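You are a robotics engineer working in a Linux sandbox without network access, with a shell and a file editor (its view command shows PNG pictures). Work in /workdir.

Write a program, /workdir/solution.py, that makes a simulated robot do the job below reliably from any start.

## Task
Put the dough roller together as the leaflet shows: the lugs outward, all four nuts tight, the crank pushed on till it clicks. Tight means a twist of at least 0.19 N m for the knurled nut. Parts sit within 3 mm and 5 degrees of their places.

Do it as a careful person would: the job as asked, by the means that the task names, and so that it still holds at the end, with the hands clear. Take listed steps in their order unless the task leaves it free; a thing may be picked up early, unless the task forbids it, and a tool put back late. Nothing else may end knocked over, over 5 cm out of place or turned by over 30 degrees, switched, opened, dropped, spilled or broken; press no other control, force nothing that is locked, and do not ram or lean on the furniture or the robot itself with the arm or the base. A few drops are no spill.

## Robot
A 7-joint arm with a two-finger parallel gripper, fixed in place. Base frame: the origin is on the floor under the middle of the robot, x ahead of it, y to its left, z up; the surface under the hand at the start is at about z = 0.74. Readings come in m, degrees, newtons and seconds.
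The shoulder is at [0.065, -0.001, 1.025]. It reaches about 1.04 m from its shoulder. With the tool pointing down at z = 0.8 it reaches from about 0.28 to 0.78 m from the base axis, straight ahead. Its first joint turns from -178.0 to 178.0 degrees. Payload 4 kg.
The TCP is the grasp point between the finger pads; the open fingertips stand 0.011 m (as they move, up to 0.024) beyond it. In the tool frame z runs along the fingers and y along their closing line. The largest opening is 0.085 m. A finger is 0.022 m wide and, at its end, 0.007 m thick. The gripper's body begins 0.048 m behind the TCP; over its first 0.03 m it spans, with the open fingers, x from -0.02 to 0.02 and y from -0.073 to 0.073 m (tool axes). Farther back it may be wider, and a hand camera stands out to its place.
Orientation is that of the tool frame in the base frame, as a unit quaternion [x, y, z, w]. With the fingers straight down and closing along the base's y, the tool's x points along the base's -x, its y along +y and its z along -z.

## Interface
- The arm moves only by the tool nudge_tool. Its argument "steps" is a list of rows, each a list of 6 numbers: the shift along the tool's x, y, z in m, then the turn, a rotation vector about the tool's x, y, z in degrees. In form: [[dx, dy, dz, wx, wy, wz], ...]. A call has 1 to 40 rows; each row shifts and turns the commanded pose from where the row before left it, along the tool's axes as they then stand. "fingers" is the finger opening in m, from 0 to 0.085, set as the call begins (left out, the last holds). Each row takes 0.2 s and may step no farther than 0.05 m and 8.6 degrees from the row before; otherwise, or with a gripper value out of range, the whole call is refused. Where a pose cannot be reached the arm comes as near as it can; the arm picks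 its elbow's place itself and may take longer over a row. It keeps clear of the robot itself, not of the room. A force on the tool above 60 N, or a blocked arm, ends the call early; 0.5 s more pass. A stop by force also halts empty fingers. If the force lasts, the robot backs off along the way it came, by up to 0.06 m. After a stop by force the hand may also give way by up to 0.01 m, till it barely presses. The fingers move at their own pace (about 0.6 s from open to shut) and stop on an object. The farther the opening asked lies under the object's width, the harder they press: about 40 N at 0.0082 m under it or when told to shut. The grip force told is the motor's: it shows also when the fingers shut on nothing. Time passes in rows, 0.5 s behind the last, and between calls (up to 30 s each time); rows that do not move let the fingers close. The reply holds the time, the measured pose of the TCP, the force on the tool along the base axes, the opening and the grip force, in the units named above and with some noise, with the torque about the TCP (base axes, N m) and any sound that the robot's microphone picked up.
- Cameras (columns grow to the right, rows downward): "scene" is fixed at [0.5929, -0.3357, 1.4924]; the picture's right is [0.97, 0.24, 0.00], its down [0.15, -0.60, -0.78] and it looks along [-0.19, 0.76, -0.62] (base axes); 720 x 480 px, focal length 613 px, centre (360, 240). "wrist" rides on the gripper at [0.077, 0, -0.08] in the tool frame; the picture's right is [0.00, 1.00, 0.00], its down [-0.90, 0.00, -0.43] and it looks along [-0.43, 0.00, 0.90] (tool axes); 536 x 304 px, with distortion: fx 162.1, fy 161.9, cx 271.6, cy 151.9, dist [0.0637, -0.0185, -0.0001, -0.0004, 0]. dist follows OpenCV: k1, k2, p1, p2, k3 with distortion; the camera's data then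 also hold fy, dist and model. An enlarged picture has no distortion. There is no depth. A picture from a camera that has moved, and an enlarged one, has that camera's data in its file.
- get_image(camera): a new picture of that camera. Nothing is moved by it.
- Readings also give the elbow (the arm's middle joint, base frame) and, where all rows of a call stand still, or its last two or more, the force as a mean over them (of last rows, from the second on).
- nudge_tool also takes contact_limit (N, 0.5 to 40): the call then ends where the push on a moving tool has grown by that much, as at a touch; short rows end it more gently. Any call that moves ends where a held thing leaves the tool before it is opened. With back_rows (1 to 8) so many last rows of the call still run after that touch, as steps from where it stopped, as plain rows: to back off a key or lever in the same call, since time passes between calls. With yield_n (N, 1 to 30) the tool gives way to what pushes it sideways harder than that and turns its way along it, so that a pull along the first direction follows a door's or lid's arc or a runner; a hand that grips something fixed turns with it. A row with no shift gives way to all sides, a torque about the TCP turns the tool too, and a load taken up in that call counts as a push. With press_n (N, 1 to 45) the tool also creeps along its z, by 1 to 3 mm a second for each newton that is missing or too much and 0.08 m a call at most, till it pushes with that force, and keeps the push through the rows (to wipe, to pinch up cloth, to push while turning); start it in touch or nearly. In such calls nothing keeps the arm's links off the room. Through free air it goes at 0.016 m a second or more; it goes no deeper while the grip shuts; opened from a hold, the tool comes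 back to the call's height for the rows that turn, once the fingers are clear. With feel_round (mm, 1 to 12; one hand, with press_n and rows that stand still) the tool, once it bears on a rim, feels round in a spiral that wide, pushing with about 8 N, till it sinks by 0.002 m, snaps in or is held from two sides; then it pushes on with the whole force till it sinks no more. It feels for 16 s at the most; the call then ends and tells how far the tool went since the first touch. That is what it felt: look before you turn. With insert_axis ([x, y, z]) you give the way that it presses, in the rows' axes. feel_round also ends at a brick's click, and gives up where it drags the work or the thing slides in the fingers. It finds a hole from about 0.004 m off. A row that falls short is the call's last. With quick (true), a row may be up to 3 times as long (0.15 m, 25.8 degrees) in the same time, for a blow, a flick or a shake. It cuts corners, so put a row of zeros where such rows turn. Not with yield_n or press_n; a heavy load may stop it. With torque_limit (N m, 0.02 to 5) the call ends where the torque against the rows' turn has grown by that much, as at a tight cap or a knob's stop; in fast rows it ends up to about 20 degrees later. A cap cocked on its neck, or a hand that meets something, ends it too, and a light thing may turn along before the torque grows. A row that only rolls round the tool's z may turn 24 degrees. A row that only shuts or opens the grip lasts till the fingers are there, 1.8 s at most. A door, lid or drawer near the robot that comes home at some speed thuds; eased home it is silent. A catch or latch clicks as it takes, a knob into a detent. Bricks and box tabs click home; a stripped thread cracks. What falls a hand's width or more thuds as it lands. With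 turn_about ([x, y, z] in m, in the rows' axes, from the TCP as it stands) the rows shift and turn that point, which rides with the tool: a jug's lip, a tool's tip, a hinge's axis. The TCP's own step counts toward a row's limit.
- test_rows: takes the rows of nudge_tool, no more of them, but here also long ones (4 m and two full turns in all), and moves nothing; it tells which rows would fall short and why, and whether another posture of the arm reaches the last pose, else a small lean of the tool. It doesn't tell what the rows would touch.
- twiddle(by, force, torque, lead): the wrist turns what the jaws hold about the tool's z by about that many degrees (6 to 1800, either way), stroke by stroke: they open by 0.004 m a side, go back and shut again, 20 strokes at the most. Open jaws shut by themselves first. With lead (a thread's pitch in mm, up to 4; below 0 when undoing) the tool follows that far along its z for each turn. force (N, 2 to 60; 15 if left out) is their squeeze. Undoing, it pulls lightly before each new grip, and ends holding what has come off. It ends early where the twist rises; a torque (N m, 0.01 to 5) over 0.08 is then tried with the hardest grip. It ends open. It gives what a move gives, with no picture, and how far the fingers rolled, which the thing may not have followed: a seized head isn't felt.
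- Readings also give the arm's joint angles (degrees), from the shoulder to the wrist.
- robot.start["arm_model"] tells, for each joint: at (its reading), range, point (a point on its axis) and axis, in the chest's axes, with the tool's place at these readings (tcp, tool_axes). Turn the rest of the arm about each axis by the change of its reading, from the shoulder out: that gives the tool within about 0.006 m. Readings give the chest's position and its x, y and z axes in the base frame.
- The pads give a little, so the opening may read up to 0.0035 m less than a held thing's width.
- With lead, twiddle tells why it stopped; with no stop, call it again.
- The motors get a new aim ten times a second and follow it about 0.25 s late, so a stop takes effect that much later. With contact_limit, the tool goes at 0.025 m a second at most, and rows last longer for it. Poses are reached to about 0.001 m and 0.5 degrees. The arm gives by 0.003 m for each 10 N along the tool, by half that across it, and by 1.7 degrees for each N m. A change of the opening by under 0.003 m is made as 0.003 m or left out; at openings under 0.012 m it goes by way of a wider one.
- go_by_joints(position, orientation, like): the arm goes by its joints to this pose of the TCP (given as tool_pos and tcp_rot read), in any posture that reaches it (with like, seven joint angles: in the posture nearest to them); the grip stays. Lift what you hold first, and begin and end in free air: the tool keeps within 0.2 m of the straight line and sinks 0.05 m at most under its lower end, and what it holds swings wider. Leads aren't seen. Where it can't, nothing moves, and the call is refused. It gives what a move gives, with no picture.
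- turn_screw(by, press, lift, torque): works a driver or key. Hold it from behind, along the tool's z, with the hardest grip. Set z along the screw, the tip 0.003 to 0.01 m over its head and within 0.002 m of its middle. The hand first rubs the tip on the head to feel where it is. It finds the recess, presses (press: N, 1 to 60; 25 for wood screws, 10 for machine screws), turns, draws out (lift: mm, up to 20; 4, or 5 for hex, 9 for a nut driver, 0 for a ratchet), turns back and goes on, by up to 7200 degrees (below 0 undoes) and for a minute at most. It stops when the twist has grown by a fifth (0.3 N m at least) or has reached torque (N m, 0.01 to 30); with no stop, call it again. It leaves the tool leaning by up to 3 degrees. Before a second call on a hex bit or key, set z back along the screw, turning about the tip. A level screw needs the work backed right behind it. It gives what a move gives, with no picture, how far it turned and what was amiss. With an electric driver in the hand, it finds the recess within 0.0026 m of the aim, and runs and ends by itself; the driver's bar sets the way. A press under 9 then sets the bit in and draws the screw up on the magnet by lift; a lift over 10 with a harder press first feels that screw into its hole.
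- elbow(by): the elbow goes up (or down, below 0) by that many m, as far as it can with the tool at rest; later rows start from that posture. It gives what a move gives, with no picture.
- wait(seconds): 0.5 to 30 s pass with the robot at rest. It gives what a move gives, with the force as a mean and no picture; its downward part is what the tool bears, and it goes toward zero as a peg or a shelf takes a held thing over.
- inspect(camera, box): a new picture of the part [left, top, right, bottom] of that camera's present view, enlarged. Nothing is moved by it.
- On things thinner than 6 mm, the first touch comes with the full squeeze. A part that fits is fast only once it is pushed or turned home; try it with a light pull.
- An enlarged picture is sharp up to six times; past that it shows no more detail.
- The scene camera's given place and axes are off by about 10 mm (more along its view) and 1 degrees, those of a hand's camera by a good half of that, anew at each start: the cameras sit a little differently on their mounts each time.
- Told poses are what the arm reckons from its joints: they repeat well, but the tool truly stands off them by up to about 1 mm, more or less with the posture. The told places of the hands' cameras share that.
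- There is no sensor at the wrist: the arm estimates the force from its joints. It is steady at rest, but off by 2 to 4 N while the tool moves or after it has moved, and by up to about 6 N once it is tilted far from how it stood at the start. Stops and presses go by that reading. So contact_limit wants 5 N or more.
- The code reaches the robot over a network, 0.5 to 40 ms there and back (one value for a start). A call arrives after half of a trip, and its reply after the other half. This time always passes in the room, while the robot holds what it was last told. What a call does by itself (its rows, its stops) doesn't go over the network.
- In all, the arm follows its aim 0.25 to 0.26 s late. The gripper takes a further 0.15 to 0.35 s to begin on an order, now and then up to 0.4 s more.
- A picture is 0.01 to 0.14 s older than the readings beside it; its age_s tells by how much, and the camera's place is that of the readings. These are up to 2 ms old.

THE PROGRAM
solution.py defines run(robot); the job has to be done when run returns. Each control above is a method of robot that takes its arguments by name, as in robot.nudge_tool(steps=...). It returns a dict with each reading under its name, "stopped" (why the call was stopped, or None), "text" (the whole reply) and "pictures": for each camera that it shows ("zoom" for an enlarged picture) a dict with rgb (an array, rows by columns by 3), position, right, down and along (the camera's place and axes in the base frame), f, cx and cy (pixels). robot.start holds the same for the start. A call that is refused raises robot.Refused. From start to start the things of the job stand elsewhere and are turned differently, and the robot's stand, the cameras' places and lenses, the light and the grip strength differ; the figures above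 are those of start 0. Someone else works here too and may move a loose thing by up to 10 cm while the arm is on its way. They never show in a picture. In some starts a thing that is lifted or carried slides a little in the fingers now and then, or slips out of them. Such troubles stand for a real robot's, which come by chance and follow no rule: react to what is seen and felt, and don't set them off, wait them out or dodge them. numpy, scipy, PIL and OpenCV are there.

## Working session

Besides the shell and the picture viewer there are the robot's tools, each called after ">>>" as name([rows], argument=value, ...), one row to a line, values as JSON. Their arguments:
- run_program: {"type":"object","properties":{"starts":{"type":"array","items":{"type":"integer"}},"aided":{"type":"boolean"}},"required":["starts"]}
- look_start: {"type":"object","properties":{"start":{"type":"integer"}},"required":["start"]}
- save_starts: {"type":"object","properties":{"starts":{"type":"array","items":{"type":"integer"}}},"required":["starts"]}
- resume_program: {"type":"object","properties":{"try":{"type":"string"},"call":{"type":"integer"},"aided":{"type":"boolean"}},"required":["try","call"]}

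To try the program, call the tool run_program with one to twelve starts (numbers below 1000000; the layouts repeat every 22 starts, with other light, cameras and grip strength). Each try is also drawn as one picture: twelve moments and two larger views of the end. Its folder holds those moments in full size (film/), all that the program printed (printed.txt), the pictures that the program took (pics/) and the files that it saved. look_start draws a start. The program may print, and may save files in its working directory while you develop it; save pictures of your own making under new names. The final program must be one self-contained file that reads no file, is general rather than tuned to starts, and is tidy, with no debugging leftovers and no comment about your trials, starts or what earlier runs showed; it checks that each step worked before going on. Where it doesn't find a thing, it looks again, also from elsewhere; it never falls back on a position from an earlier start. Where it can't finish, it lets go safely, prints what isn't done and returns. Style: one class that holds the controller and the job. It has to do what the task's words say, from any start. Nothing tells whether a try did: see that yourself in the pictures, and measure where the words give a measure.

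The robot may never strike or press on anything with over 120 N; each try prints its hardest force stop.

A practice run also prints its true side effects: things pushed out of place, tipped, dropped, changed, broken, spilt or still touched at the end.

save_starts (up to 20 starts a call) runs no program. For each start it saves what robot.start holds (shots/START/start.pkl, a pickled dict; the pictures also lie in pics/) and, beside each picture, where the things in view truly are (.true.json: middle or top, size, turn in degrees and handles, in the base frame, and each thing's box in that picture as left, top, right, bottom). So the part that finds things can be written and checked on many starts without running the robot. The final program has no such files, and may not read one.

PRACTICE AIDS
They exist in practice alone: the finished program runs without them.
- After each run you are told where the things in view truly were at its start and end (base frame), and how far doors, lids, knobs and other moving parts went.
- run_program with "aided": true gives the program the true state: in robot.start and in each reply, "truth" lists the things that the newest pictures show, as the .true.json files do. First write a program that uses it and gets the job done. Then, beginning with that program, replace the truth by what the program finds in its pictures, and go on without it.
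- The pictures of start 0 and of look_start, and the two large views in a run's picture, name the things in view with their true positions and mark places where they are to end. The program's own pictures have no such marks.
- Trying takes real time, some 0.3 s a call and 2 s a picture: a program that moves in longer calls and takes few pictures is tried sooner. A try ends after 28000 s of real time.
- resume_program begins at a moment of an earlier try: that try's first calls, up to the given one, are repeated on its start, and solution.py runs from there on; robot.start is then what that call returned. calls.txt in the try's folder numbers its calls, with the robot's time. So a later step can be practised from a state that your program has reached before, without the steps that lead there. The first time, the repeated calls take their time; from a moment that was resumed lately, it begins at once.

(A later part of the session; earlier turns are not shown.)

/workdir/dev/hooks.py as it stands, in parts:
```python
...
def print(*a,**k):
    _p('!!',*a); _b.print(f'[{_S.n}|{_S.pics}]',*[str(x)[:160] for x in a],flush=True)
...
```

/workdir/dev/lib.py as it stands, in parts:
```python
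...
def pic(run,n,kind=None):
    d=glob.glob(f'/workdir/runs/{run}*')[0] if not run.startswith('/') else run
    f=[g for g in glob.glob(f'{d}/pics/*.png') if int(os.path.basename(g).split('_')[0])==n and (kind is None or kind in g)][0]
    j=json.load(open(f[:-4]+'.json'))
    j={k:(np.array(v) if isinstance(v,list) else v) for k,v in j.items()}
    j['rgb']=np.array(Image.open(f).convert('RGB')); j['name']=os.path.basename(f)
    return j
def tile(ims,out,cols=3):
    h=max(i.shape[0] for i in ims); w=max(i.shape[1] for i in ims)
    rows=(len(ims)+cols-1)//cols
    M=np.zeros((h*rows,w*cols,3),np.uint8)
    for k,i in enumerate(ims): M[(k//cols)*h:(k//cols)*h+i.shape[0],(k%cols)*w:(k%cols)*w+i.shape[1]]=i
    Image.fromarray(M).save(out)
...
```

View /workdir/dev/m.png

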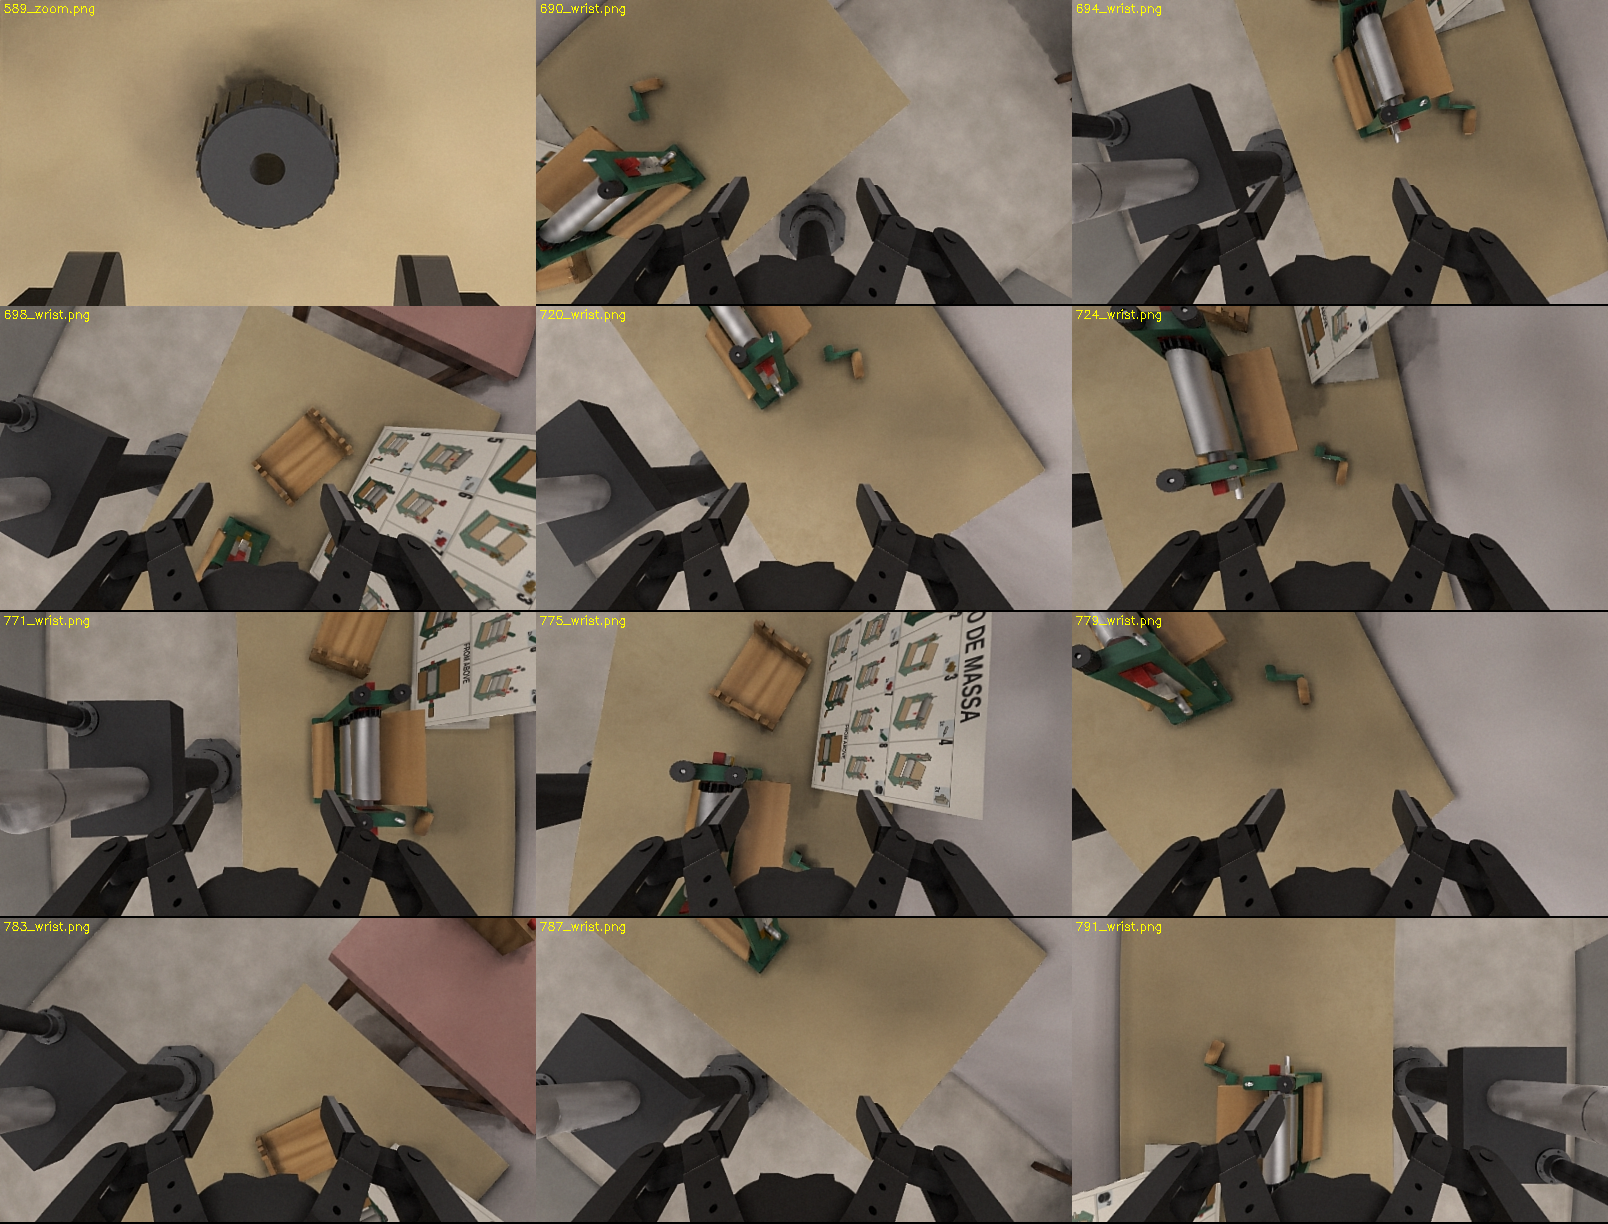

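```bash
cd /workdir && for f in runs/0{1[4-9],2[0-5]}_start*/log.txt; do grep -B3 -A2 "!!.*left the fingers" $f | cut -c1-260 | sed "s|^|$(dirname $f | sed 's/runs.//') |" | grep -v "^.* --$" | grep -v "sight_held\|sight_frame\|scan\|recognise"; done 2>/dev/null | head -120
```

```text
015_start28 [165| 74] sight_lying True [0.7, 0.7] [242.6, 70.5, 12.4] yaw 44.5 tilt 0.0 err [0.7, -0.2, 0.4] yaw -90.5 vs -1.0 tilt 90
015_start28 [170| 74]    . nudge_tool 16 {} t 245.3 F [0.6, -1.2, 2.2] T [0.21, 0.06, -0.22] op 0.0 28.0 j [-73.0, 63.0, 2.0, 32.0, 1.0, 75.0, -16.0] | stopped in row 5: the held thing left the tool
015_start28 [170| 74] !! handle the crank has left the fingers
015_start28 [174| 76] identify ('driving roller', 'idle roller') [-6.0, 334.0, 15.0] [0.29, 0.32] -> None 1.0s
015_start28 [175| 77] identify ('driving roller', 'idle roller') [5.0, 183.0, 15.0] [0.25, 0.3] -> None 1.0s
015_start6 [180| 73] sight_lying True [0.82, 0.82] [271.0, 75.1, 12.2] yaw 74.8 tilt 0.0 err [0.3, 0.7, -0.3] yaw -60.0 vs 30.0 tilt 90
015_start6 [185| 73]    . nudge_tool 16 {} t 271.0 F [0.8, -1.1, 0.2] T [0.06, 0.23, 0.09] op 0.0 27.6 j [-73.0, 62.0, 4.0, 23.0, 6.0, 92.0, -75.0] | heard: thud / stopped in row 9: the held thing left the tool
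015_start6 [185| 73] !! arm the crank has left the fingers
015_start6 [189| 75] identify ('bridge', 'crank') [281.0, 101.0, 15.0] [0.32, 0.79, 0.31] -> ('crank', '[291.9, 81.0, 12.2] yaw 75.6 tilt 0.0', 'err [0.1, -0.6, -0.3] yaw -59.2 vs 31.0 tilt 90') 1.1s
015_start6 [190| 76] identify ('nut',) [-58.0, 230.0, 15.0] [0.16] -> None 0.1s
017_start18 [100| 40] REFUSED go_by_joints it found no way there; nothing moved
017_start18 [103| 40]    . nudge_tool 9 {} t 170.6 F [-0.8, -0.6, 0.0] T [0.04, -0.08, -0.26] op 0.0121 2.7 j [102.0, 78.0, 83.0, 94.0, -52.0, 20.0, -28.0] | stopped in row 9: the held thing left the tool
017_start18 [103| 40] !! bush: the bush has left the fingers
017_start18 [108| 41] sight_seated bush [0.18, 0.22, 0.23, 0.2, 0.22, 0.24, 0.27, 0.24] None
017_start18 [1123|260] choose bush STAGE w44 cost 321 at [360.5, -33.3, 18.0] yaw -170.0 tilt 89.9 lean 0>-125 j4 95 j7 10 1.7s
017_start18 [1129|262] sight_lying True [0.78, 0.78] [361.8, -34.3, 18.3] yaw -169.9 tilt 89.9 err [-0.8, -0.0, -0.3] yaw 100.1 vs 100.0 tilt 90
017_start18 [1133|262]    . nudge_tool 5 {} t 2072.8 F [-1.5, 2.6, -5.1] T [-0.47, -0.33, -0.22] op 0.0337 0.0 j [-1.0, 41.0, -2.0, 94.0, 1.0, 46.0, 10.0] | stopped in row 5: the held thing left the tool
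017_start18 [1133|262] !! bush: the bush has left the fingers
017_start18 [1134|262] search ['bush'] mishap [351.0, -29.0, 0.0]
017_start9 [164| 64] sight_lying True [0.82, 0.82] [-24.7, -110.8, 0.3] yaw 0.9 tilt 0.1 err [0.0, 0.7, -0.2] yaw -89.3 vs -89.0 tilt 0
017_start9 [169| 64]    . nudge_tool 15 {} t 273.1 F [0.0, -0.9, 0.0] T [0.16, -0.07, 0.02] op 0.0 29.9 j [38.0, 16.0, -4.0, 112.0, -9.0, 45.0, 55.0] | heard: thud / stopped in row 8: the held thing left the tool
017_start9 [169| 64] !! bush: the bush has left the fingers
017_start9 [170| 64] search ['bush'] mishap [7.0, -109.0, 0.0]
017_start9 [207| 72] settled [0.02, 0.34, 0.2] 0.3 lean 10>0 j4 107 j7 80
017_start9 [207| 72] short 90.2 off [0.02, 0.34, 90.2] F [0.1, 1.4, 1.0]
017_start9 [208| 72]    . nudge_tool 24 {'contact_limit': 6.0} t 347.5 F [1.2, -1.6, 0.8] T [0.21, 0.21, 0.21] op 0.0 29.5 j [15.0, 24.0, -3.0, 110.0, -13.0, 43.0, 81.0] | stopped in row 11: the held thing left the tool
017_start9 [208| 72] !! bush: the bush has left the fingers
017_start9 [213| 73] sight_seated bush [0.74, 0.69, 0.69, 0.7, 0.69, 0.55, 0.32, 0.35] ([-0.07, 0.07, -1.85], 0.79, 'err [0.3, -0.3, -2.4] yaw -90.1 vs -90.0 tilt 0')
017_start9 [239| 79] choose spacer seat w15 cost 27 at [291.5, 15.5, 0.4] yaw -76.5 tilt 0.1 lean 10>-77 j4 131 j7 32 3.9s
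017_start9 [246| 81] sight_lying True [0.76, 0.76] [292.2, 15.2, 1.1] yaw -76.4 tilt 0.1 err [0.3, 0.2, 0.4] yaw -166.6 vs -166.0 tilt 0
017_start9 [250| 81]    . nudge_tool 5 {} t 450.6 F [0.7, -0.6, -0.9] T [0.06, 0.07, 0.0] op 0.0 27.0 j [10.0, 26.0, 16.0, 130.0, -32.0, 18.0, 47.0] | stopped in row 5: the held thing left the tool
017_start9 [250| 81] !! spacer: the spacer has left the fingers
017_start9 [252| 81] search ['spacer'] mishap [300.0, -14.0, 0.0]
017_start9 [383|112] sight_lying True [0.75, 0.75] [181.8, 29.2, 0.5] yaw 137.6 tilt 0.1 err [0.2, 0.2, -0.1] yaw 47.5 vs 48.0 tilt 0
017_start9 [390|113]    . go_by_joints 0 {} t 739.3 F [0.8, -0.7, 0.0] T [-0.02, 0.1, -0.07] op 0.0 11.3 j [9.0, 14.0, -3.0, 86.0, 3.0, 82.0, 34.0] | heard: thud / stopped: the held thing left the tool
017_start9 [390|113] !! pressure block: the pressure block has left the fingers
017_start9 [390|113] search ['pressure block'] mishap [234.0, 8.0, 0.0]
017_start9 [525|144] sight_lying True [0.9, 0.9] [-484.2, -138.1, 0.3] yaw -115.7 tilt 0.1 err [0.0, 0.1, 0.2] yaw 154.1 vs 154.0 tilt 0
017_start9 [532|145]    . go_by_joints 0 {} t 1013.6 F [1.4, -1.0, -0.1] T [0.02, 0.04, 0.2] op 0.0 30.1 j [60.0, 32.0, -0.0, 54.0, 8.0, 75.0, -24.0] | heard: thud / stopped: the held thing left the tool
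017_start9 [532|145] !! bridge: the bridge has left the fingers
017_start9 [536|146] sight_seated bridge [0.35, 0.35, 0.36, 0.36, 0.42, 0.41, 0.41, 0.31] None
017_start9 [622|168] sight_lying True [0.53, 0.53] [126.9, 199.7, 0.0] yaw 89.6 tilt 0.1 err [0.9, -0.0, -0.4] yaw -0.6 vs -116.0 tilt 0
017_start9 [627|168]    . nudge_tool 16 {} t 1352.5 F [1.0, -1.8, -1.7] T [0.23, 0.09, 0.02] op 0.0 26.6 j [16.0, 44.0, 0.0, 56.0, -0.0, 79.0, -2.0] | heard: thud / stopped in row 9: the held thing left the tool
017_start9 [627|168] !! nut: the nut has left the fingers
017_start9 [628|168] search ['nut'] mishap [127.0, 200.0, -0.0]
017_start9 [658|179] sight_lying True [0.52, 0.53] [122.0, 273.7, -3.8] yaw 89.6 tilt 0.8 err [1.0, 0.6, -4.1] yaw -0.5 vs -70.0 tilt 180
017_start9 [665|180]    . go_by_joints 0 {} t 1403.3 F [-1.4, -1.4, 1.0] T [0.21, -0.15, 0.06] op 0.0 29.7 j [16.0, 51.0, 1.0, 23.0, -1.0, 107.0, 2.0] | heard: thud / stopped: the held thing left the tool
017_start9 [665|180] !! nut: the nut has left the fingers
017_start9 [669|181] sight_seated nut [0.15, 0.1, 0.1, 0.17, 0.17] None
018_start13 [268| 84] choose pressure block seat w15 cost 38 at [34.2, 173.2, 0.1] yaw 60.6 tilt 0.0 lean 5>-119 j4 33 j7 -32 1.5s
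018_start13 [275| 86] sight_lying True [0.28, 0.72] [29.8, 174.5, 0.3] yaw 60.8 tilt 0.0 err [0.6, 0.7, 0.0] yaw -29.6 vs -29.0 tilt 0
018_start13 [280| 86]    . nudge_tool 17 {} t 522.2 F [-0.4, -0.9, 0.6] T [0.39, 0.0, -0.16] op 0.0 30.9 j [1.0, 69.0, -1.0, 30.0, 4.0, 76.0, -32.0] | stopped in row 1: the held thing left the tool
018_start13 [280| 86] !! pressure block: the pressure block has left the fingers
018_start13 [281| 86] search ['pressure block'] mishap [42.0, 197.0, -0.0]
018_start18 [102| 42] REFUSED go_by_joints it found no way there; nothing moved
018_start18 [103| 42]    . go_by_joints 0 {} t 163.6 F [-1.1, 2.3, -1.0] T [-0.15, -0.3, -0.6] op 0.0219 2.3 j [39.0, 11.0, 71.0, 130.0, -86.0, 62.0, 124.0] | heard: thud / stopped: the held thing left the tool
018_start18 [103| 42] !! bush: the bush has left the fingers
018_start18 [103| 42] search ['bush'] mishap [291.0, -73.0, 0.0]
018_start8 [328|100] choose bridge seat w22 cost 7 at [-121.5, -178.2, 0.1] yaw -88.0 tilt 0.0 lean 0>-54 j4 129 j7 81 0.2s
018_start8 [336|103] sight_lying True [0.85, 0.85] [-122.2, -177.4, 1.0] yaw -88.0 tilt 0.0 err [-0.2, 0.5, 0.8] yaw -133.0 vs 47.0 tilt 0
018_start8 [340|103] !! bridge: the bridge has left the fingers
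018_start8 [341|103]    . nudge_tool 15 {} t 607.3 F [-1.0, 0.2, 0.8] T [-0.25, -0.14, 0.01] op 0.0 29.0 j [56.0, 26.0, -0.0, 127.0, 0.0, 26.0, 81.0] | stopped in row 1: the held thing left the tool
018_start8 [341|103] !! backing out: the hand did not get where it was to go (stopped in row 1: the held thing left the tool; the commanded pose is now the measured one)
018_start9 [166| 65] sight_lying True [0.82, 0.82] [-24.9, -110.7, 0.3] yaw 0.9 tilt 0.0 err [-0.0, 0.8, 0.2] yaw -89.3 vs -89.0 tilt 0
018_start9 [174| 66]    . nudge_tool 9 {} t 299.7 F [0.3, -1.1, 2.4] T [0.07, 0.11, 0.05] op 0.0 29.7 j [15.0, 20.0, -3.0, 106.0, -12.0, 51.0, 80.0] | heard: thud / stopped in row 9: the held thing left the tool
018_start9 [174| 66] !! bush: the bush has left the fingers
018_start9 [178| 67] sight_seated bush [0.79, 0.74, 0.73, 0.73, 0.73, 0.69, 0.34, 0.37] ([-0.02, 0.25, -1.63], 0.79, 'err [0.4, 0.5, -1.7] yaw -90.0 vs -90.0 tilt 0')
018_start9 [423|116] sight_lying True [0.55, 0.56] [6.0, 233.9, 0.1] yaw 87.2 tilt 0.0 err [1.3, 0.7, 0.2] yaw -2.9 vs -176.0 tilt 0
018_start9 [430|117]    . go_by_joints 0 {} t 854.4 F [-0.1, 0.8, -0.7] T [-0.17, 0.1, -0.01] op 0.0 30.0 j [33.0, 46.0, -1.0, 32.0, 2.0, 102.0, 31.0] | heard: thud, thud / stopped: the held thing left the tool
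018_start9 [430|117] !! nut: the nut has left the fingers
018_start9 [430|117] search ['nut'] mishap [-30.0, 132.0, -0.0]
019_start17 [486|131] sight_lying True [0.63, 0.63] [278.5, -1.7, 0.4] yaw 49.1 tilt 0.0 err [1.2, 0.6, -0.4] yaw 4.1 vs -91.0 tilt 0
019_start17 [491|131]    . nudge_tool 16 {} t 1346.5 F [0.2, -0.3, -0.1] T [-0.05, -0.05, -0.08] op 0.0 29.5 j [19.0, 35.0, -0.0, 64.0, -0.0, 81.0, -5.0] | heard: thud / stopped in row 13: the held thing left the tool
019_start17 [491|131] !! nut: the nut has left the fingers
019_start17 [492|131] search ['nut'] mishap [278.0, -2.0, 0.0]
019_start17 [591|153] sight_lying True [0.64, 0.63] [275.2, -48.9, 0.4] yaw 125.7 tilt 0.0 err [0.5, 0.6, -0.5] yaw 80.7 vs -175.0 tilt 0
019_start17 [598|154]    . go_by_joints 0 {} t 1766.1 F [-0.7, 1.5, 0.9] T [0.0, -0.12, 0.0] op 0.0 28.8 j [29.0, 29.0, 1.0, 63.0, -0.0, 88.0, 44.0] | heard: thud / stopped: the held thing left the tool
019_start17 [598|154] !! nut: the nut has left the fingers
019_start17 [598|154] search ['nut'] mishap [184.0, 1.0, 0.0]
019_start18 [ 76| 37] sight_lying True [0.79, 0.79] [147.2, -120.1, -0.1] yaw 71.0 tilt 0.1 err [-0.4, 0.0, -0.3] yaw -18.9 vs -19.0 tilt 0
019_start18 [ 84| 38]    . nudge_tool 20 {} t 124.8 F [-2.6, 2.6, -2.4] T [-0.38, -0.4, 0.11] op 0.0299 2.3 j [15.0, 34.0, -1.0, 103.0, 1.0, 43.0, -46.0] | heard: thud / stopped in row 17: the held thing left the tool
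019_start18 [ 84| 38] !! bush: the bush has left the fingers
019_start18 [ 85| 38] search ['bush'] mishap [224.0, -100.0, 0.0]
019_start18 [113| 47] sight_lying True [0.76, 0.76] [232.4, -103.4, 0.4] yaw 149.9 tilt 0.5 err [-0.4, -0.5, 0.0] yaw 59.9 vs 60.0 tilt 0
019_start18 [120| 48]    . go_by_joints 0 {} t 195.2 F [-2.3, 4.6, -0.2] T [-0.19, -0.21, -0.59] op 0.0219 2.3 j [22.0, 30.0, -50.0, 113.0, 82.0, 87.0, -134.0] | heard: thud / stopped: the held thing left the tool
019_start18 [120| 48] !! bush: the bush has left the fingers
019_start18 [120| 48] search ['bush'] mishap [148.0, -92.0, 0.0]
019_start18 [141| 55] choose bush seat w44 cost 56 at [168.9, -86.9, 0.1] yaw 156.1 tilt 0.5 lean 59>-114 j4 121 j7 -1 5.4s
019_start18 [148| 57] sight_lying True [0.75, 0.75] [169.6, -86.7, 0.0] yaw 156.1 tilt 0.5 err [-0.6, -0.3, -0.3] yaw 66.2 vs 66.0 tilt 0
019_start18 [152| 57]    . nudge_tool 4 {} t 261.1 F [-1.3, -0.6, -3.4] T [-0.08, -0.39, -0.01] op 0.0337 0.0 j [34.0, 61.0, -33.0, 122.0, 102.0, 87.0, -172.0] | stopped in row 4: the held thing left the tool
019_start18 [152| 57] !! bush: the bush has left the fingers
019_start18 [153| 57] search ['bush'] mishap [156.0, -97.0, 0.0]
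019_start18 [448|124] choose nut seat w26 cost 93 at [60.7, -108.0, -0.1] yaw 90.1 tilt 0.1 lean 10>-60 j4 105 j7 -7 73.8s
019_start18 [455|126] sight_lying True [0.64, 0.63] [61.6, -107.6, -0.1] yaw 91.9 tilt 0.1 err [-0.3, -0.4, -0.3] yaw 2.0 vs 33.0 tilt 0
019_start18 [460|126]    . nudge_tool 15 {} t 918.5 F [-0.3, 3.4, -3.1] T [-0.35, -0.27, -0.25] op 0.0 34.0 j [35.0, 23.0, -0.0, 89.0, 1.0, 58.0, -5.0] | heard: thud / stopped in row 12: the held thing left the tool
019_start18 [460|126] !! nut: the nut has left the fingers
019_start18 [461|126] search ['nut'] mishap [62.0, -111.0, -0.0]
019_start6 [344|113] sight_lying True [0.89, 0.89] [-447.9, -167.5, 0.9] yaw -106.7 tilt 0.1 err [-0.8, -0.3, 1.0] yaw 118.5 vs -62.0 tilt 0
019_start6 [349|113]    . nudge_tool 16 {} t 622.3 F [1.5, -0.3, 0.0] T [-0.07, 0.26, -0.03] op 0.0 28.9 j [-8.0, 24.0, -2.0, 109.0, -3.0, 44.0, 37.0] | stopped in row 5: the held thing left the tool
019_start6 [349|113] !! bridge: the bridge has left the fingers
019_start6 [350|113] search ['bridge'] mishap [-422.0, -176.0, -0.0]
023_start1000 [207| 67] sight_lying True [0.81, 0.81] [115.4, -111.0, 0.3] yaw 147.7 tilt 0.0 err [-0.7, 0.2, 0.0] yaw 57.9 vs 58.0 tilt 0
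023_start1000 [214| 68]    . go_by_joints 0 {} t 388.3 F [1.6, -0.2, -0.5] T [0.13, 0.23, 0.09] op 0.0 3.0 j [-56.0, 46.0, 1.0, 32.0, -0.0, 102.0, -28.0] | heard: thud / stopped: the held thing left the tool
023_start1000 [214| 68] !! spacer: the spacer has left the fingers
023_start1000 [214| 68] search ['spacer'] mishap [109.0, -42.0, -0.0]
023_start1000 [215| 68]    . nudge_tool 1 {'fingers': 0.085} t 389.8 F [1.7, -0.6, -0.1] T [0.12, 0.32, 0.11] op 0.0852 0.1 j [-56.0, 46.0, 1.0, 32.0, -0.0, 102.0, -28.0] | heard: thud, thud
023_start17 [325|101] sight_lying True [0.74, 0.74, 0.74, 0.54] [308.3, 186.2, 0.2] yaw 120.0 tilt 0.1 err [0.6, 0.5, -0.4] yaw 75.0 vs 75.0 tilt 0
023_start17 [332|102]    . go_by_joints 0 {} t 613.0 F [0.5, -0.1, 0.3] T [-0.23, 0.09, 0.15] op 0.0103 2.8 j [10.0, 25.0, -1.0, 70.0, 1.0, 74.0, -2.0] | heard: thud / stopped: the held thing left the tool
023_start17 [332|102] !! pressure block: the pressure block has left the fingers
023_start17 [332|102] search ['pressure block'] mishap [349.0, -47.0, 0.0]
023_start17 [631|162] sight_lying True [0.74, 0.74] [132.4, 73.4, 12.7] yaw 7.8 tilt 0.1 err [0.5, 1.3, -0.0] yaw -37.1 vs 53.0 tilt 90
023_start17 [635|162]    . nudge_tool 5 {} t 2117.9 F [-0.3, -0.5, 0.6] T [0.21, 0.09, -0.05] op 0.0 27.6 j [28.0, 54.0, -1.0, 67.0, -14.0, 65.0, -59.0] | stopped in row 5: the held thing left the tool
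023_start17 [635|162] !! crank: the crank has left the fingers
023_start17 [636|162] search ['crank'] mishap [138.0, 75.0, -0.0]
023_start18 [ 94| 40] sight_lying True [0.76, 0.76, 0.76, 0.64] [233.0, -105.5, -0.4] yaw 150.1 tilt 0.1 err [-0.8, 0.0, -0.6] yaw 60.1 vs 60.0 tilt 0
023_start18 [102| 41]    . nudge_tool 9 {} t 172.1 F [-2.9, 1.4, -1.5] T [0.0, -0.45, -0.42] op 0.0337 0.0 j [65.0, 47.0, 6.0, 90.0, 83.0, 45.0, -128.0] | heard: thud / stopped in row 9: the held thing left the tool
023_start18 [102| 41] !! bush: the bush has left the fingers
023_start18 [103| 41]    . nudge_tool 7 {} t 173.9 F [-2.1, 1.3, -2.1] T [0.09, -0.57, -0.4] op 0.0056 40.2 j [63.0, 47.0, 4.0, 87.0, 75.0, 48.0, -112.0] | stops so far: 1 / stopped in row 7: the arm was blocked (hand on something outside)
023_start18 [103| 41] !! backing out: the hand did not get where it was to go (stopped in row 7: the arm was blocked (hand on something outside); the commanded pose is now the measured one)
023_start18 [449|119] sight_lying True [0.9, 0.9] [-121.5, -177.9, 0.3] yaw -88.9 tilt 0.1 err [0.2, -0.2, 0.6] yaw -178.9 vs -179.0 tilt 0
```

```bash
cd /workdir
python3 - <<'E'
import sys; sys.path.insert(0,'dev')
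from lib import *
ims=[]
def crop(n,x,y,w=130,h=74,gain=1.8):
    p=pic('025_start2007',n); im=p['rgb'][max(0,y-h//2):y+h//2,max(0,x-w//2):x+w//2]
    im=cv2.resize(im,None,fx=4,fy=4,interpolation=cv2.INTER_CUBIC); im=(255*(im/255.)**(1/gain)).astype(np.uint8)
    cv2.putText(im,str(n),(3,12),0,.5,(255,255,0),1); ims.append(im)
crop(600,270,225); crop(629,270,210); crop(690,277,225); crop(771,205,160); crop(600,205,110); crop(629,283,70); crop(771,365,150); crop(612,150,140); crop(608,70,100)
tile(ims,'dev/m.png',3)
E
```

```text
(no output)
```

View /workdir/dev/m.png

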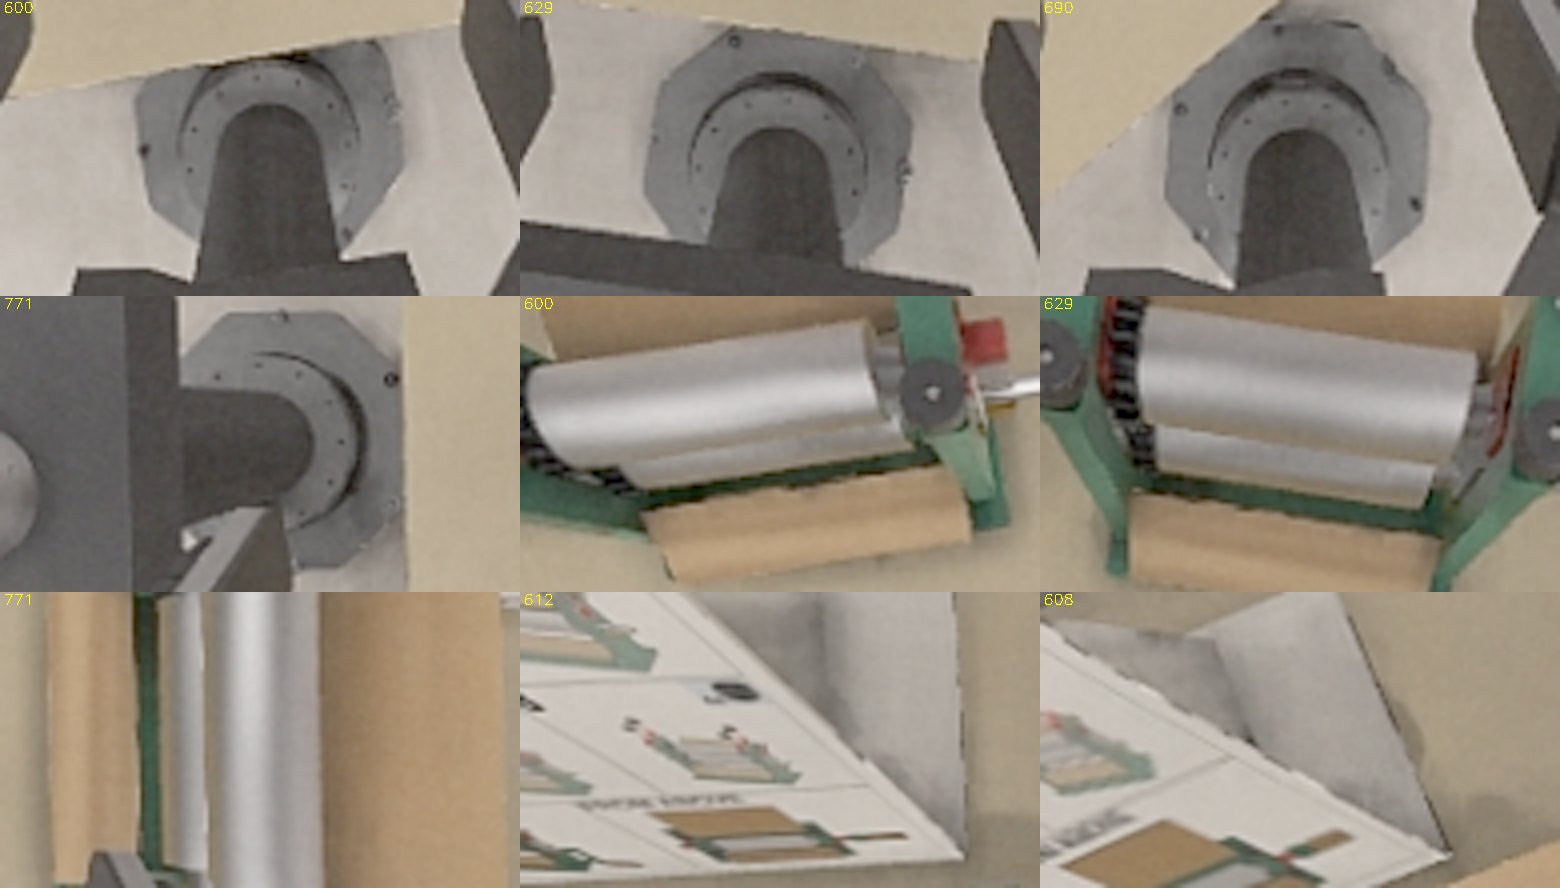

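```bash
cd /workdir && cat src/c_models.py | sed -n 1,129p; python3 - <<'E'
import sys; sys.path.insert(0,'dev')
from lib import *
ims=[]
for f in ('08_1125s','10_1677s'):
    im=np.array(Image.open(f'runs/025_start2007/film/{f}.png').convert('RGB')); print(im.shape)
    h,w=im.shape[:2]; c=im[int(h*.25):int(h*.8),int(w*.45):int(w*.85)]
    c=cv2.resize(c,(780,int(780*c.shape[0]/c.shape[1])),interpolation=cv2.INTER_CUBIC); ims.append((255*(c/255.)**(1/1.5)).astype(np.uint8))
tile(ims,'dev/m.png',2)
E
```

```text
# ---------------------------------------------------------------- the things (mm)
# The frame's x runs along the rollers toward the crank, its y from the low board to the high one.
# A block's x points to its lug. Rollers and the crank have their origin on the shaft's axis.

CHEEK, STUD, POST_TOP, STUD_TOP = 97.0, 29.0, 156.0, 182.0
SHAFT_END, BORE, COLLAR = 148.0, 16.0, 4.8
BLOCKS = {"bush": (20.0, 0.6, 12.8), "spacer": (46.0, 17.0, 29.0), "pressure block": (20.0, 7.0, 19.4)}
ROLLERS = {"driving roller": SHAFT_END, "idle roller": 110.0}
COLOUR_OF = {"bush": "brass", "spacer": "pale", "pressure block": "red", "bridge": "green", "nut": "black",
             "crank": "green", "driving roller": "pale", "idle roller": "pale"}
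CRADLE_AXIS, CRADLE_LANE = 34.0, 45.0


def frame_shape():
    solids = [slab([(31.3, 105.2), (113.6, 125.7), (115.0, 119.9), (32.7, 99.4)], (-88.8, 88.8)),
              slab([(-68.0, 36.7), (-27.4, 65.2), (-24.0, 60.3), (-64.6, 31.8)], (-88.8, 88.8))]
    solids += [lathe([(POST_TOP - 0.1, 3), (STUD_TOP - 1.6, 3), (STUD_TOP - 0.1, 1.9)], "z", at, 12)
               for at in product((-CHEEK, CHEEK), (-STUD, STUD))]
    solids.append(box((-111.8, 111.8), (-59.8, 59.8), (0, 9.8), 1.0))
    for side in (-1, 1):
        xs = side * CHEEK + np.array([-7.95, 7.95])
        solids.append(box(xs, (-39.9, 39.9), (9.8, 70.1), 0.6))
        solids += [box(xs, (end * 12.45, end * 39.9), (70.1, POST_TOP - 0.1), 0.6) for end in (-1, 1)]
    return make_shape(solids, ["wood"] * 2 + ["pale"] * 4 + ["green"], spacing=2.5)


def block_shape(kind):
    height, lug_low, lug_high = BLOCKS[kind]
    solids = [box((8.5, 13.25), (-18, 18), (0, height)), box((-13.25, -8.5), (-18, 18), (0, height)),
              box((-8.5, 8.5), (-12, 12), (0, height)),
              box((13.25, 31), (-7.45, 7.45), (lug_low, lug_high), 0.8)]
    grooves = {"bush": [(height, 1)], "spacer": [(height, 1), (0, -1)], "pressure block": [(0, -1)]}[kind]
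    lines = [((-13.25, y, z), (13.25, y, z), (0, 0, up)) for z, up in grooves for y in (-6.33, 6.33)]
    for (z, up), x in product(grooves, (-13.25, 13.25)):
        arc = [(x, 6.33 * np.cos(a), z - up * 6.33 * np.sin(a)) for a in np.linspace(0, np.pi, 9)]
        lines += [(a, b, (np.sign(x), 0, 0)) for a, b in zip(arc, arc[1:])]

    def hollow(points):
        return np.any([np.hypot(points[:, 1], points[:, 2] - z) < 6.4 for z, _ in grooves], axis=0)

    return make_shape(solids, [COLOUR_OF[kind]], lines, hollow, 1.0)


def roller_solids(end, phase):
    tooth = slab([(-3.0, 20), (3.0, 20), (1.3, 25.3), (-1.3, 25.3)], (-82.5, -70.8))
    return [lathe([(-69.2, 22), (69.2, 22)], "x", sides=40), lathe([(69.2, 11), (82, 11)], "x", sides=24),
            lathe([(82, 6), (end - 1.5, 6), (end - 0.2, 4.8)], "x", sides=16),
            lathe([(-110, 4.8), (-108.7, 6), (-82.5, 6)], "x", sides=16),
            lathe([(-82.5, 20.6), (-70.8, 20.6)], "x", sides=16)
            ] + [carry(turn("x", 22.5 * k + phase), tooth) for k in range(16)]


def cradle_shape():
    solids = [box((-104, 104), (-72, 72), (0, 6))]
    for side in (-1, 1):
        xs = side * 90, side * 104
        solids.append(box(xs, (-75, 75), (6, 28), 0.7))
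        solids += [box(xs, (y + way * 7, y + way * 15), (28, 37), 0.7) for y in (-45, 45) for way in (-1, 1)]
    return make_shape(solids, ["wood"], spacing=2.5)


def bridge_shape():
    bends = np.radians(np.arange(0, 91, 22.5))
    outline = [(sx * (5.9 + 5.1 * np.cos(a)), sy * (36.9 + 5.1 * np.sin(a)))
               for sx in (-1, 1) for sy in (-1, 1) for a in bends]
    holes = [line for y in (-STUD, STUD) for z, up in ((0, -1), (12, 1)) for line in rim(0, y, z, 3.4, up)]
    return make_shape([[(x, y, z) for x, y in outline for z in (0, 12)]], ["green"], holes, spacing=1.0)


def nut_shape():
    return make_shape([lathe([(COLLAR, 13.1), (16, 13.1)], "z"), lathe([(0, 7), (COLLAR, 7)], "z", sides=24)],
                      ["black"], rim(0, 0, 16, 3.3, 1) + rim(0, 0, 0, 3.3, -1), spacing=1.0)


def crank_shape():
    return make_shape([lathe([(0, 12.05), (25.8, 12.05)], "x"), box((17.6, 25.7), (0, 71.8), (-6.2, 6.2), 1.0),
                       lathe([(25.7, 7.9), (31.5, 12.05), (81, 12.05), (86.8, 7.9)], "x", (65.8, 0))],
                      ["green", "green", "wood"], spacing=1.2)


def leaflet_shape():
    sheet = carry(turn("x", 60), box((-210, 210), (0, 297), (0, 3)))
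    return make_shape([sheet], ["pale"], spacing=5.0)


@lru_cache(None)
def shape_of(kind):
    if kind in BLOCKS:
        return block_shape(kind)
    if kind in ROLLERS:
        return make_shape(roller_solids(ROLLERS[kind], 11.25 * (kind == "idle roller")),
                          ["pale"] * 4 + ["black"], spacing=2.0, inset=6.0)
    return {"frame": frame_shape, "cradle": cradle_shape, "bridge": bridge_shape, "nut": nut_shape,
            "crank": crank_shape, "leaflet": leaflet_shape}[kind]()


def finger_rise(opening):
    """How far the fingers move forward as they close to this opening (mm)."""
    return np.sqrt(57.5 ** 2 - (37 - (85 - opening) / 2) ** 2) - 44.0


@lru_cache(None)
def hand_shape(opening, whole=True):
    """The fingers at this opening (mm) in the tool's frame; whole adds body, cameras and wrist."""
    half, rise = opening / 2, finger_rise(opening)
    swing = np.radians(40.1) - np.arcsin((half - 5.5) / 57.5)
    knee = np.array([30.6, -83.5]) + 31.8 * np.array([np.cos(swing - 0.13), np.sin(swing - 0.13)])
    heel, joint = np.array([half + 25.7, rise - 40]), np.array([half + 7.7, rise - 33.5])

    def link(a, b, radius, width):
        ring = radius * np.array([(np.cos(t), np.sin(t)) for t in np.arange(8) * np.pi / 4])
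        return slab(np.vstack([a + ring, b + ring]), (-width, width))

    finger = [box((-11, 11), (half, half + 7.5), (rise - 26.5, rise + 11)),
              slab([(half + 7.5, rise), (half + 12.5, rise - 3), (half + 2, rise - 27), (half + 4, rise - 39),
                    heel + (-2, -6), heel + (6, -1), heel + (4, 5)], (-8, 8)),
              link(joint, np.array([13.2, -77.5]), 6, 19.5), link(heel, knee, 6.5, 13.5),
              link(knee, np.array([30.6, -83.5]), 6.5, 8)]
    solids = finger + [points * (1, -1, 1) for points in finger]
    solids.append(np.vstack([box((-11, 11), (-16, 16), (-48, -49)), box((-20, 20), (-19, 19), (-53, -78))]))
    solids.append(np.vstack([box((-18, 18), (-19, 19), (-63, -64)), lathe([(-85, 37.5), (-105, 38)], "z", sides=12)]))
    if whole:
        solids += [lathe([(-105, 38), (-150, 39)], "z", sides=12), lathe([(-150, 42), (-260, 46)], "z", sides=12),
                   box((-58, -36), (-20, 20), (-133, -88)), box((36, 74), (-47, 47), (-166, -132)),
                   box((36, 70), (-8, 8), (-115, -95)),
                   carry(shift(77, 0, -80) @ turn("y", -25.4), box((-16, 16), (-16, 16), (-28, 2)))]
    return make_shape(solids, spacing=3.0)
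(400, 640, 3)
(400, 640, 3)
```

View /workdir/dev/m.png

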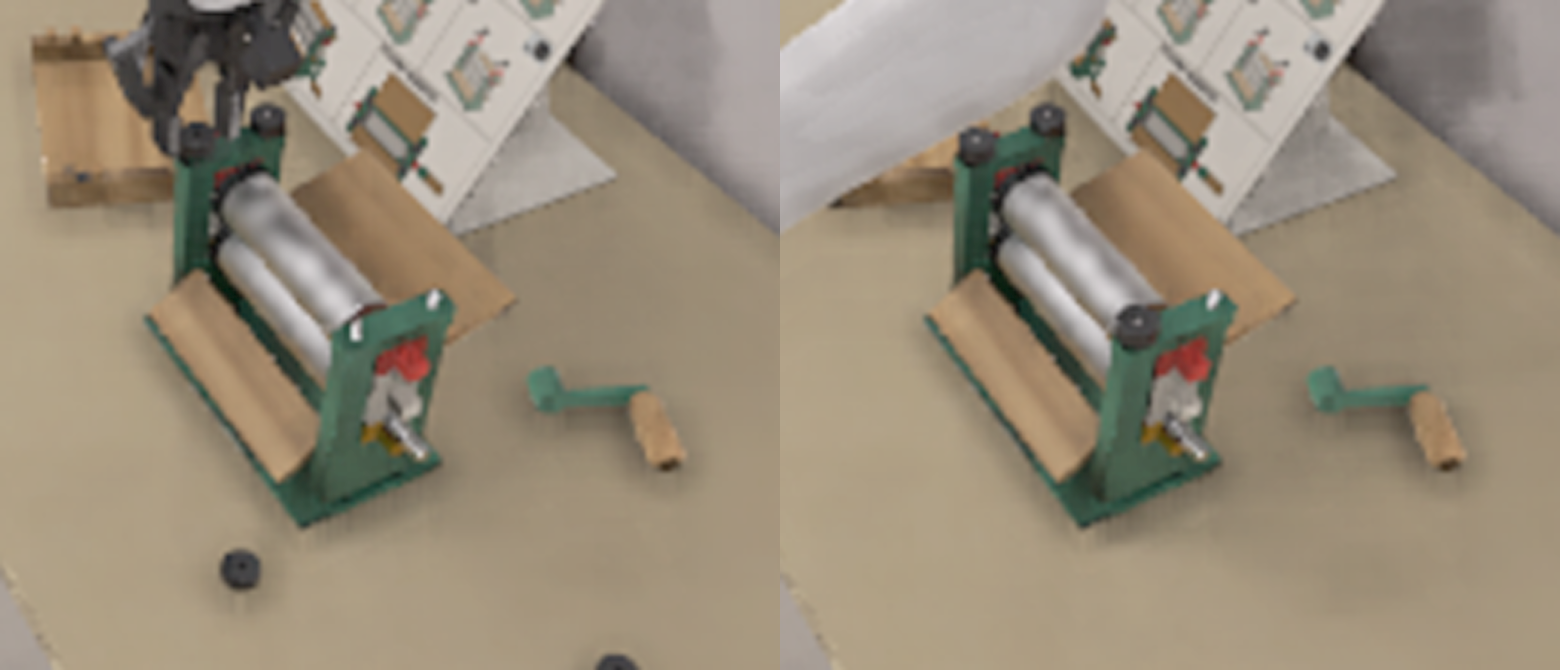

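```bash
cd /workdir && grep -l "elbow$" runs/*/calls.txt | head; for f in $(grep -l "elbow$" runs/*/calls.txt | head -2); do grep -B1 "elbow$" $f | head -12; done; grep -h -i "elbow" runs/00[1-9]*/printed.txt | grep -v "^elbow: " | cut -c1-240 | head -12; ls dev
```

```text
runs/003_start0/calls.txt
runs/005_start2/calls.txt
runs/006_start2/calls.txt
8 6.7 s wait
9 7.8 s elbow
2 4.8 s nudge_tool
3 5.7 s elbow
--
10 9.9 s nudge_tool
11 11.3 s elbow
--
18 15.6 s nudge_tool
19 17.3 s elbow
--
23 24.1 s nudge_tool
24 25.7 s elbow
--
dict_keys(['stopped', 'text', 'clock', 'tool_pos', 'tcp_rot', 'wrist_force', 'torque', 'opening', 'grip_force', 'joint angles', 'elbow', 'chest position', 'chest axes', 'truth', 'pictures', 'arm_model'])
elbow [0.0881, 0.1308, 1.424]
dict_keys(['stopped', 'text', 'clock', 'tool_pos', 'tcp_rot', 'wrist_force', 'torque', 'opening', 'grip_force', 'joint angles', 'elbow', "joints allow a turn about the tool's z of", 'chest position', 'chest axes', 'pictures']) [] (array([ 0
alike.py
alike2.py
base.py
chkhand.py
chkpalm.py
cmp_plan.py
colours.py
dist.py
drops.py
e1.py
e2.py
e3.py
e4.py
exp_head.py
f0.pkl
f1.pkl
fitframe.py
fitframe2.py
fitframe3.py
fitrest.py
fitrest2.py
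frames.pkl
fuzz
fuzz.py
hooks.py
leaf.py
lib.py
log.sh
m.png
m0.png
m12.png
m18.png
m2.npy
m6.png
mont.py
old
palm.py
palm2.py
palm3.py
pics.py
r1000.py
r1000b.py
r1000c.py
r1000d.py
r1000e.py
r1000f.py
r1003.py
r1003b.py
r9.py
re2.py
re_rec.py
redo.py
replan.py
replay.py
retwist.txt
show.py
sub.py
t_frame.py
t_plan.py
t_roll.py
t_stations.py
why.py
why2.py
```

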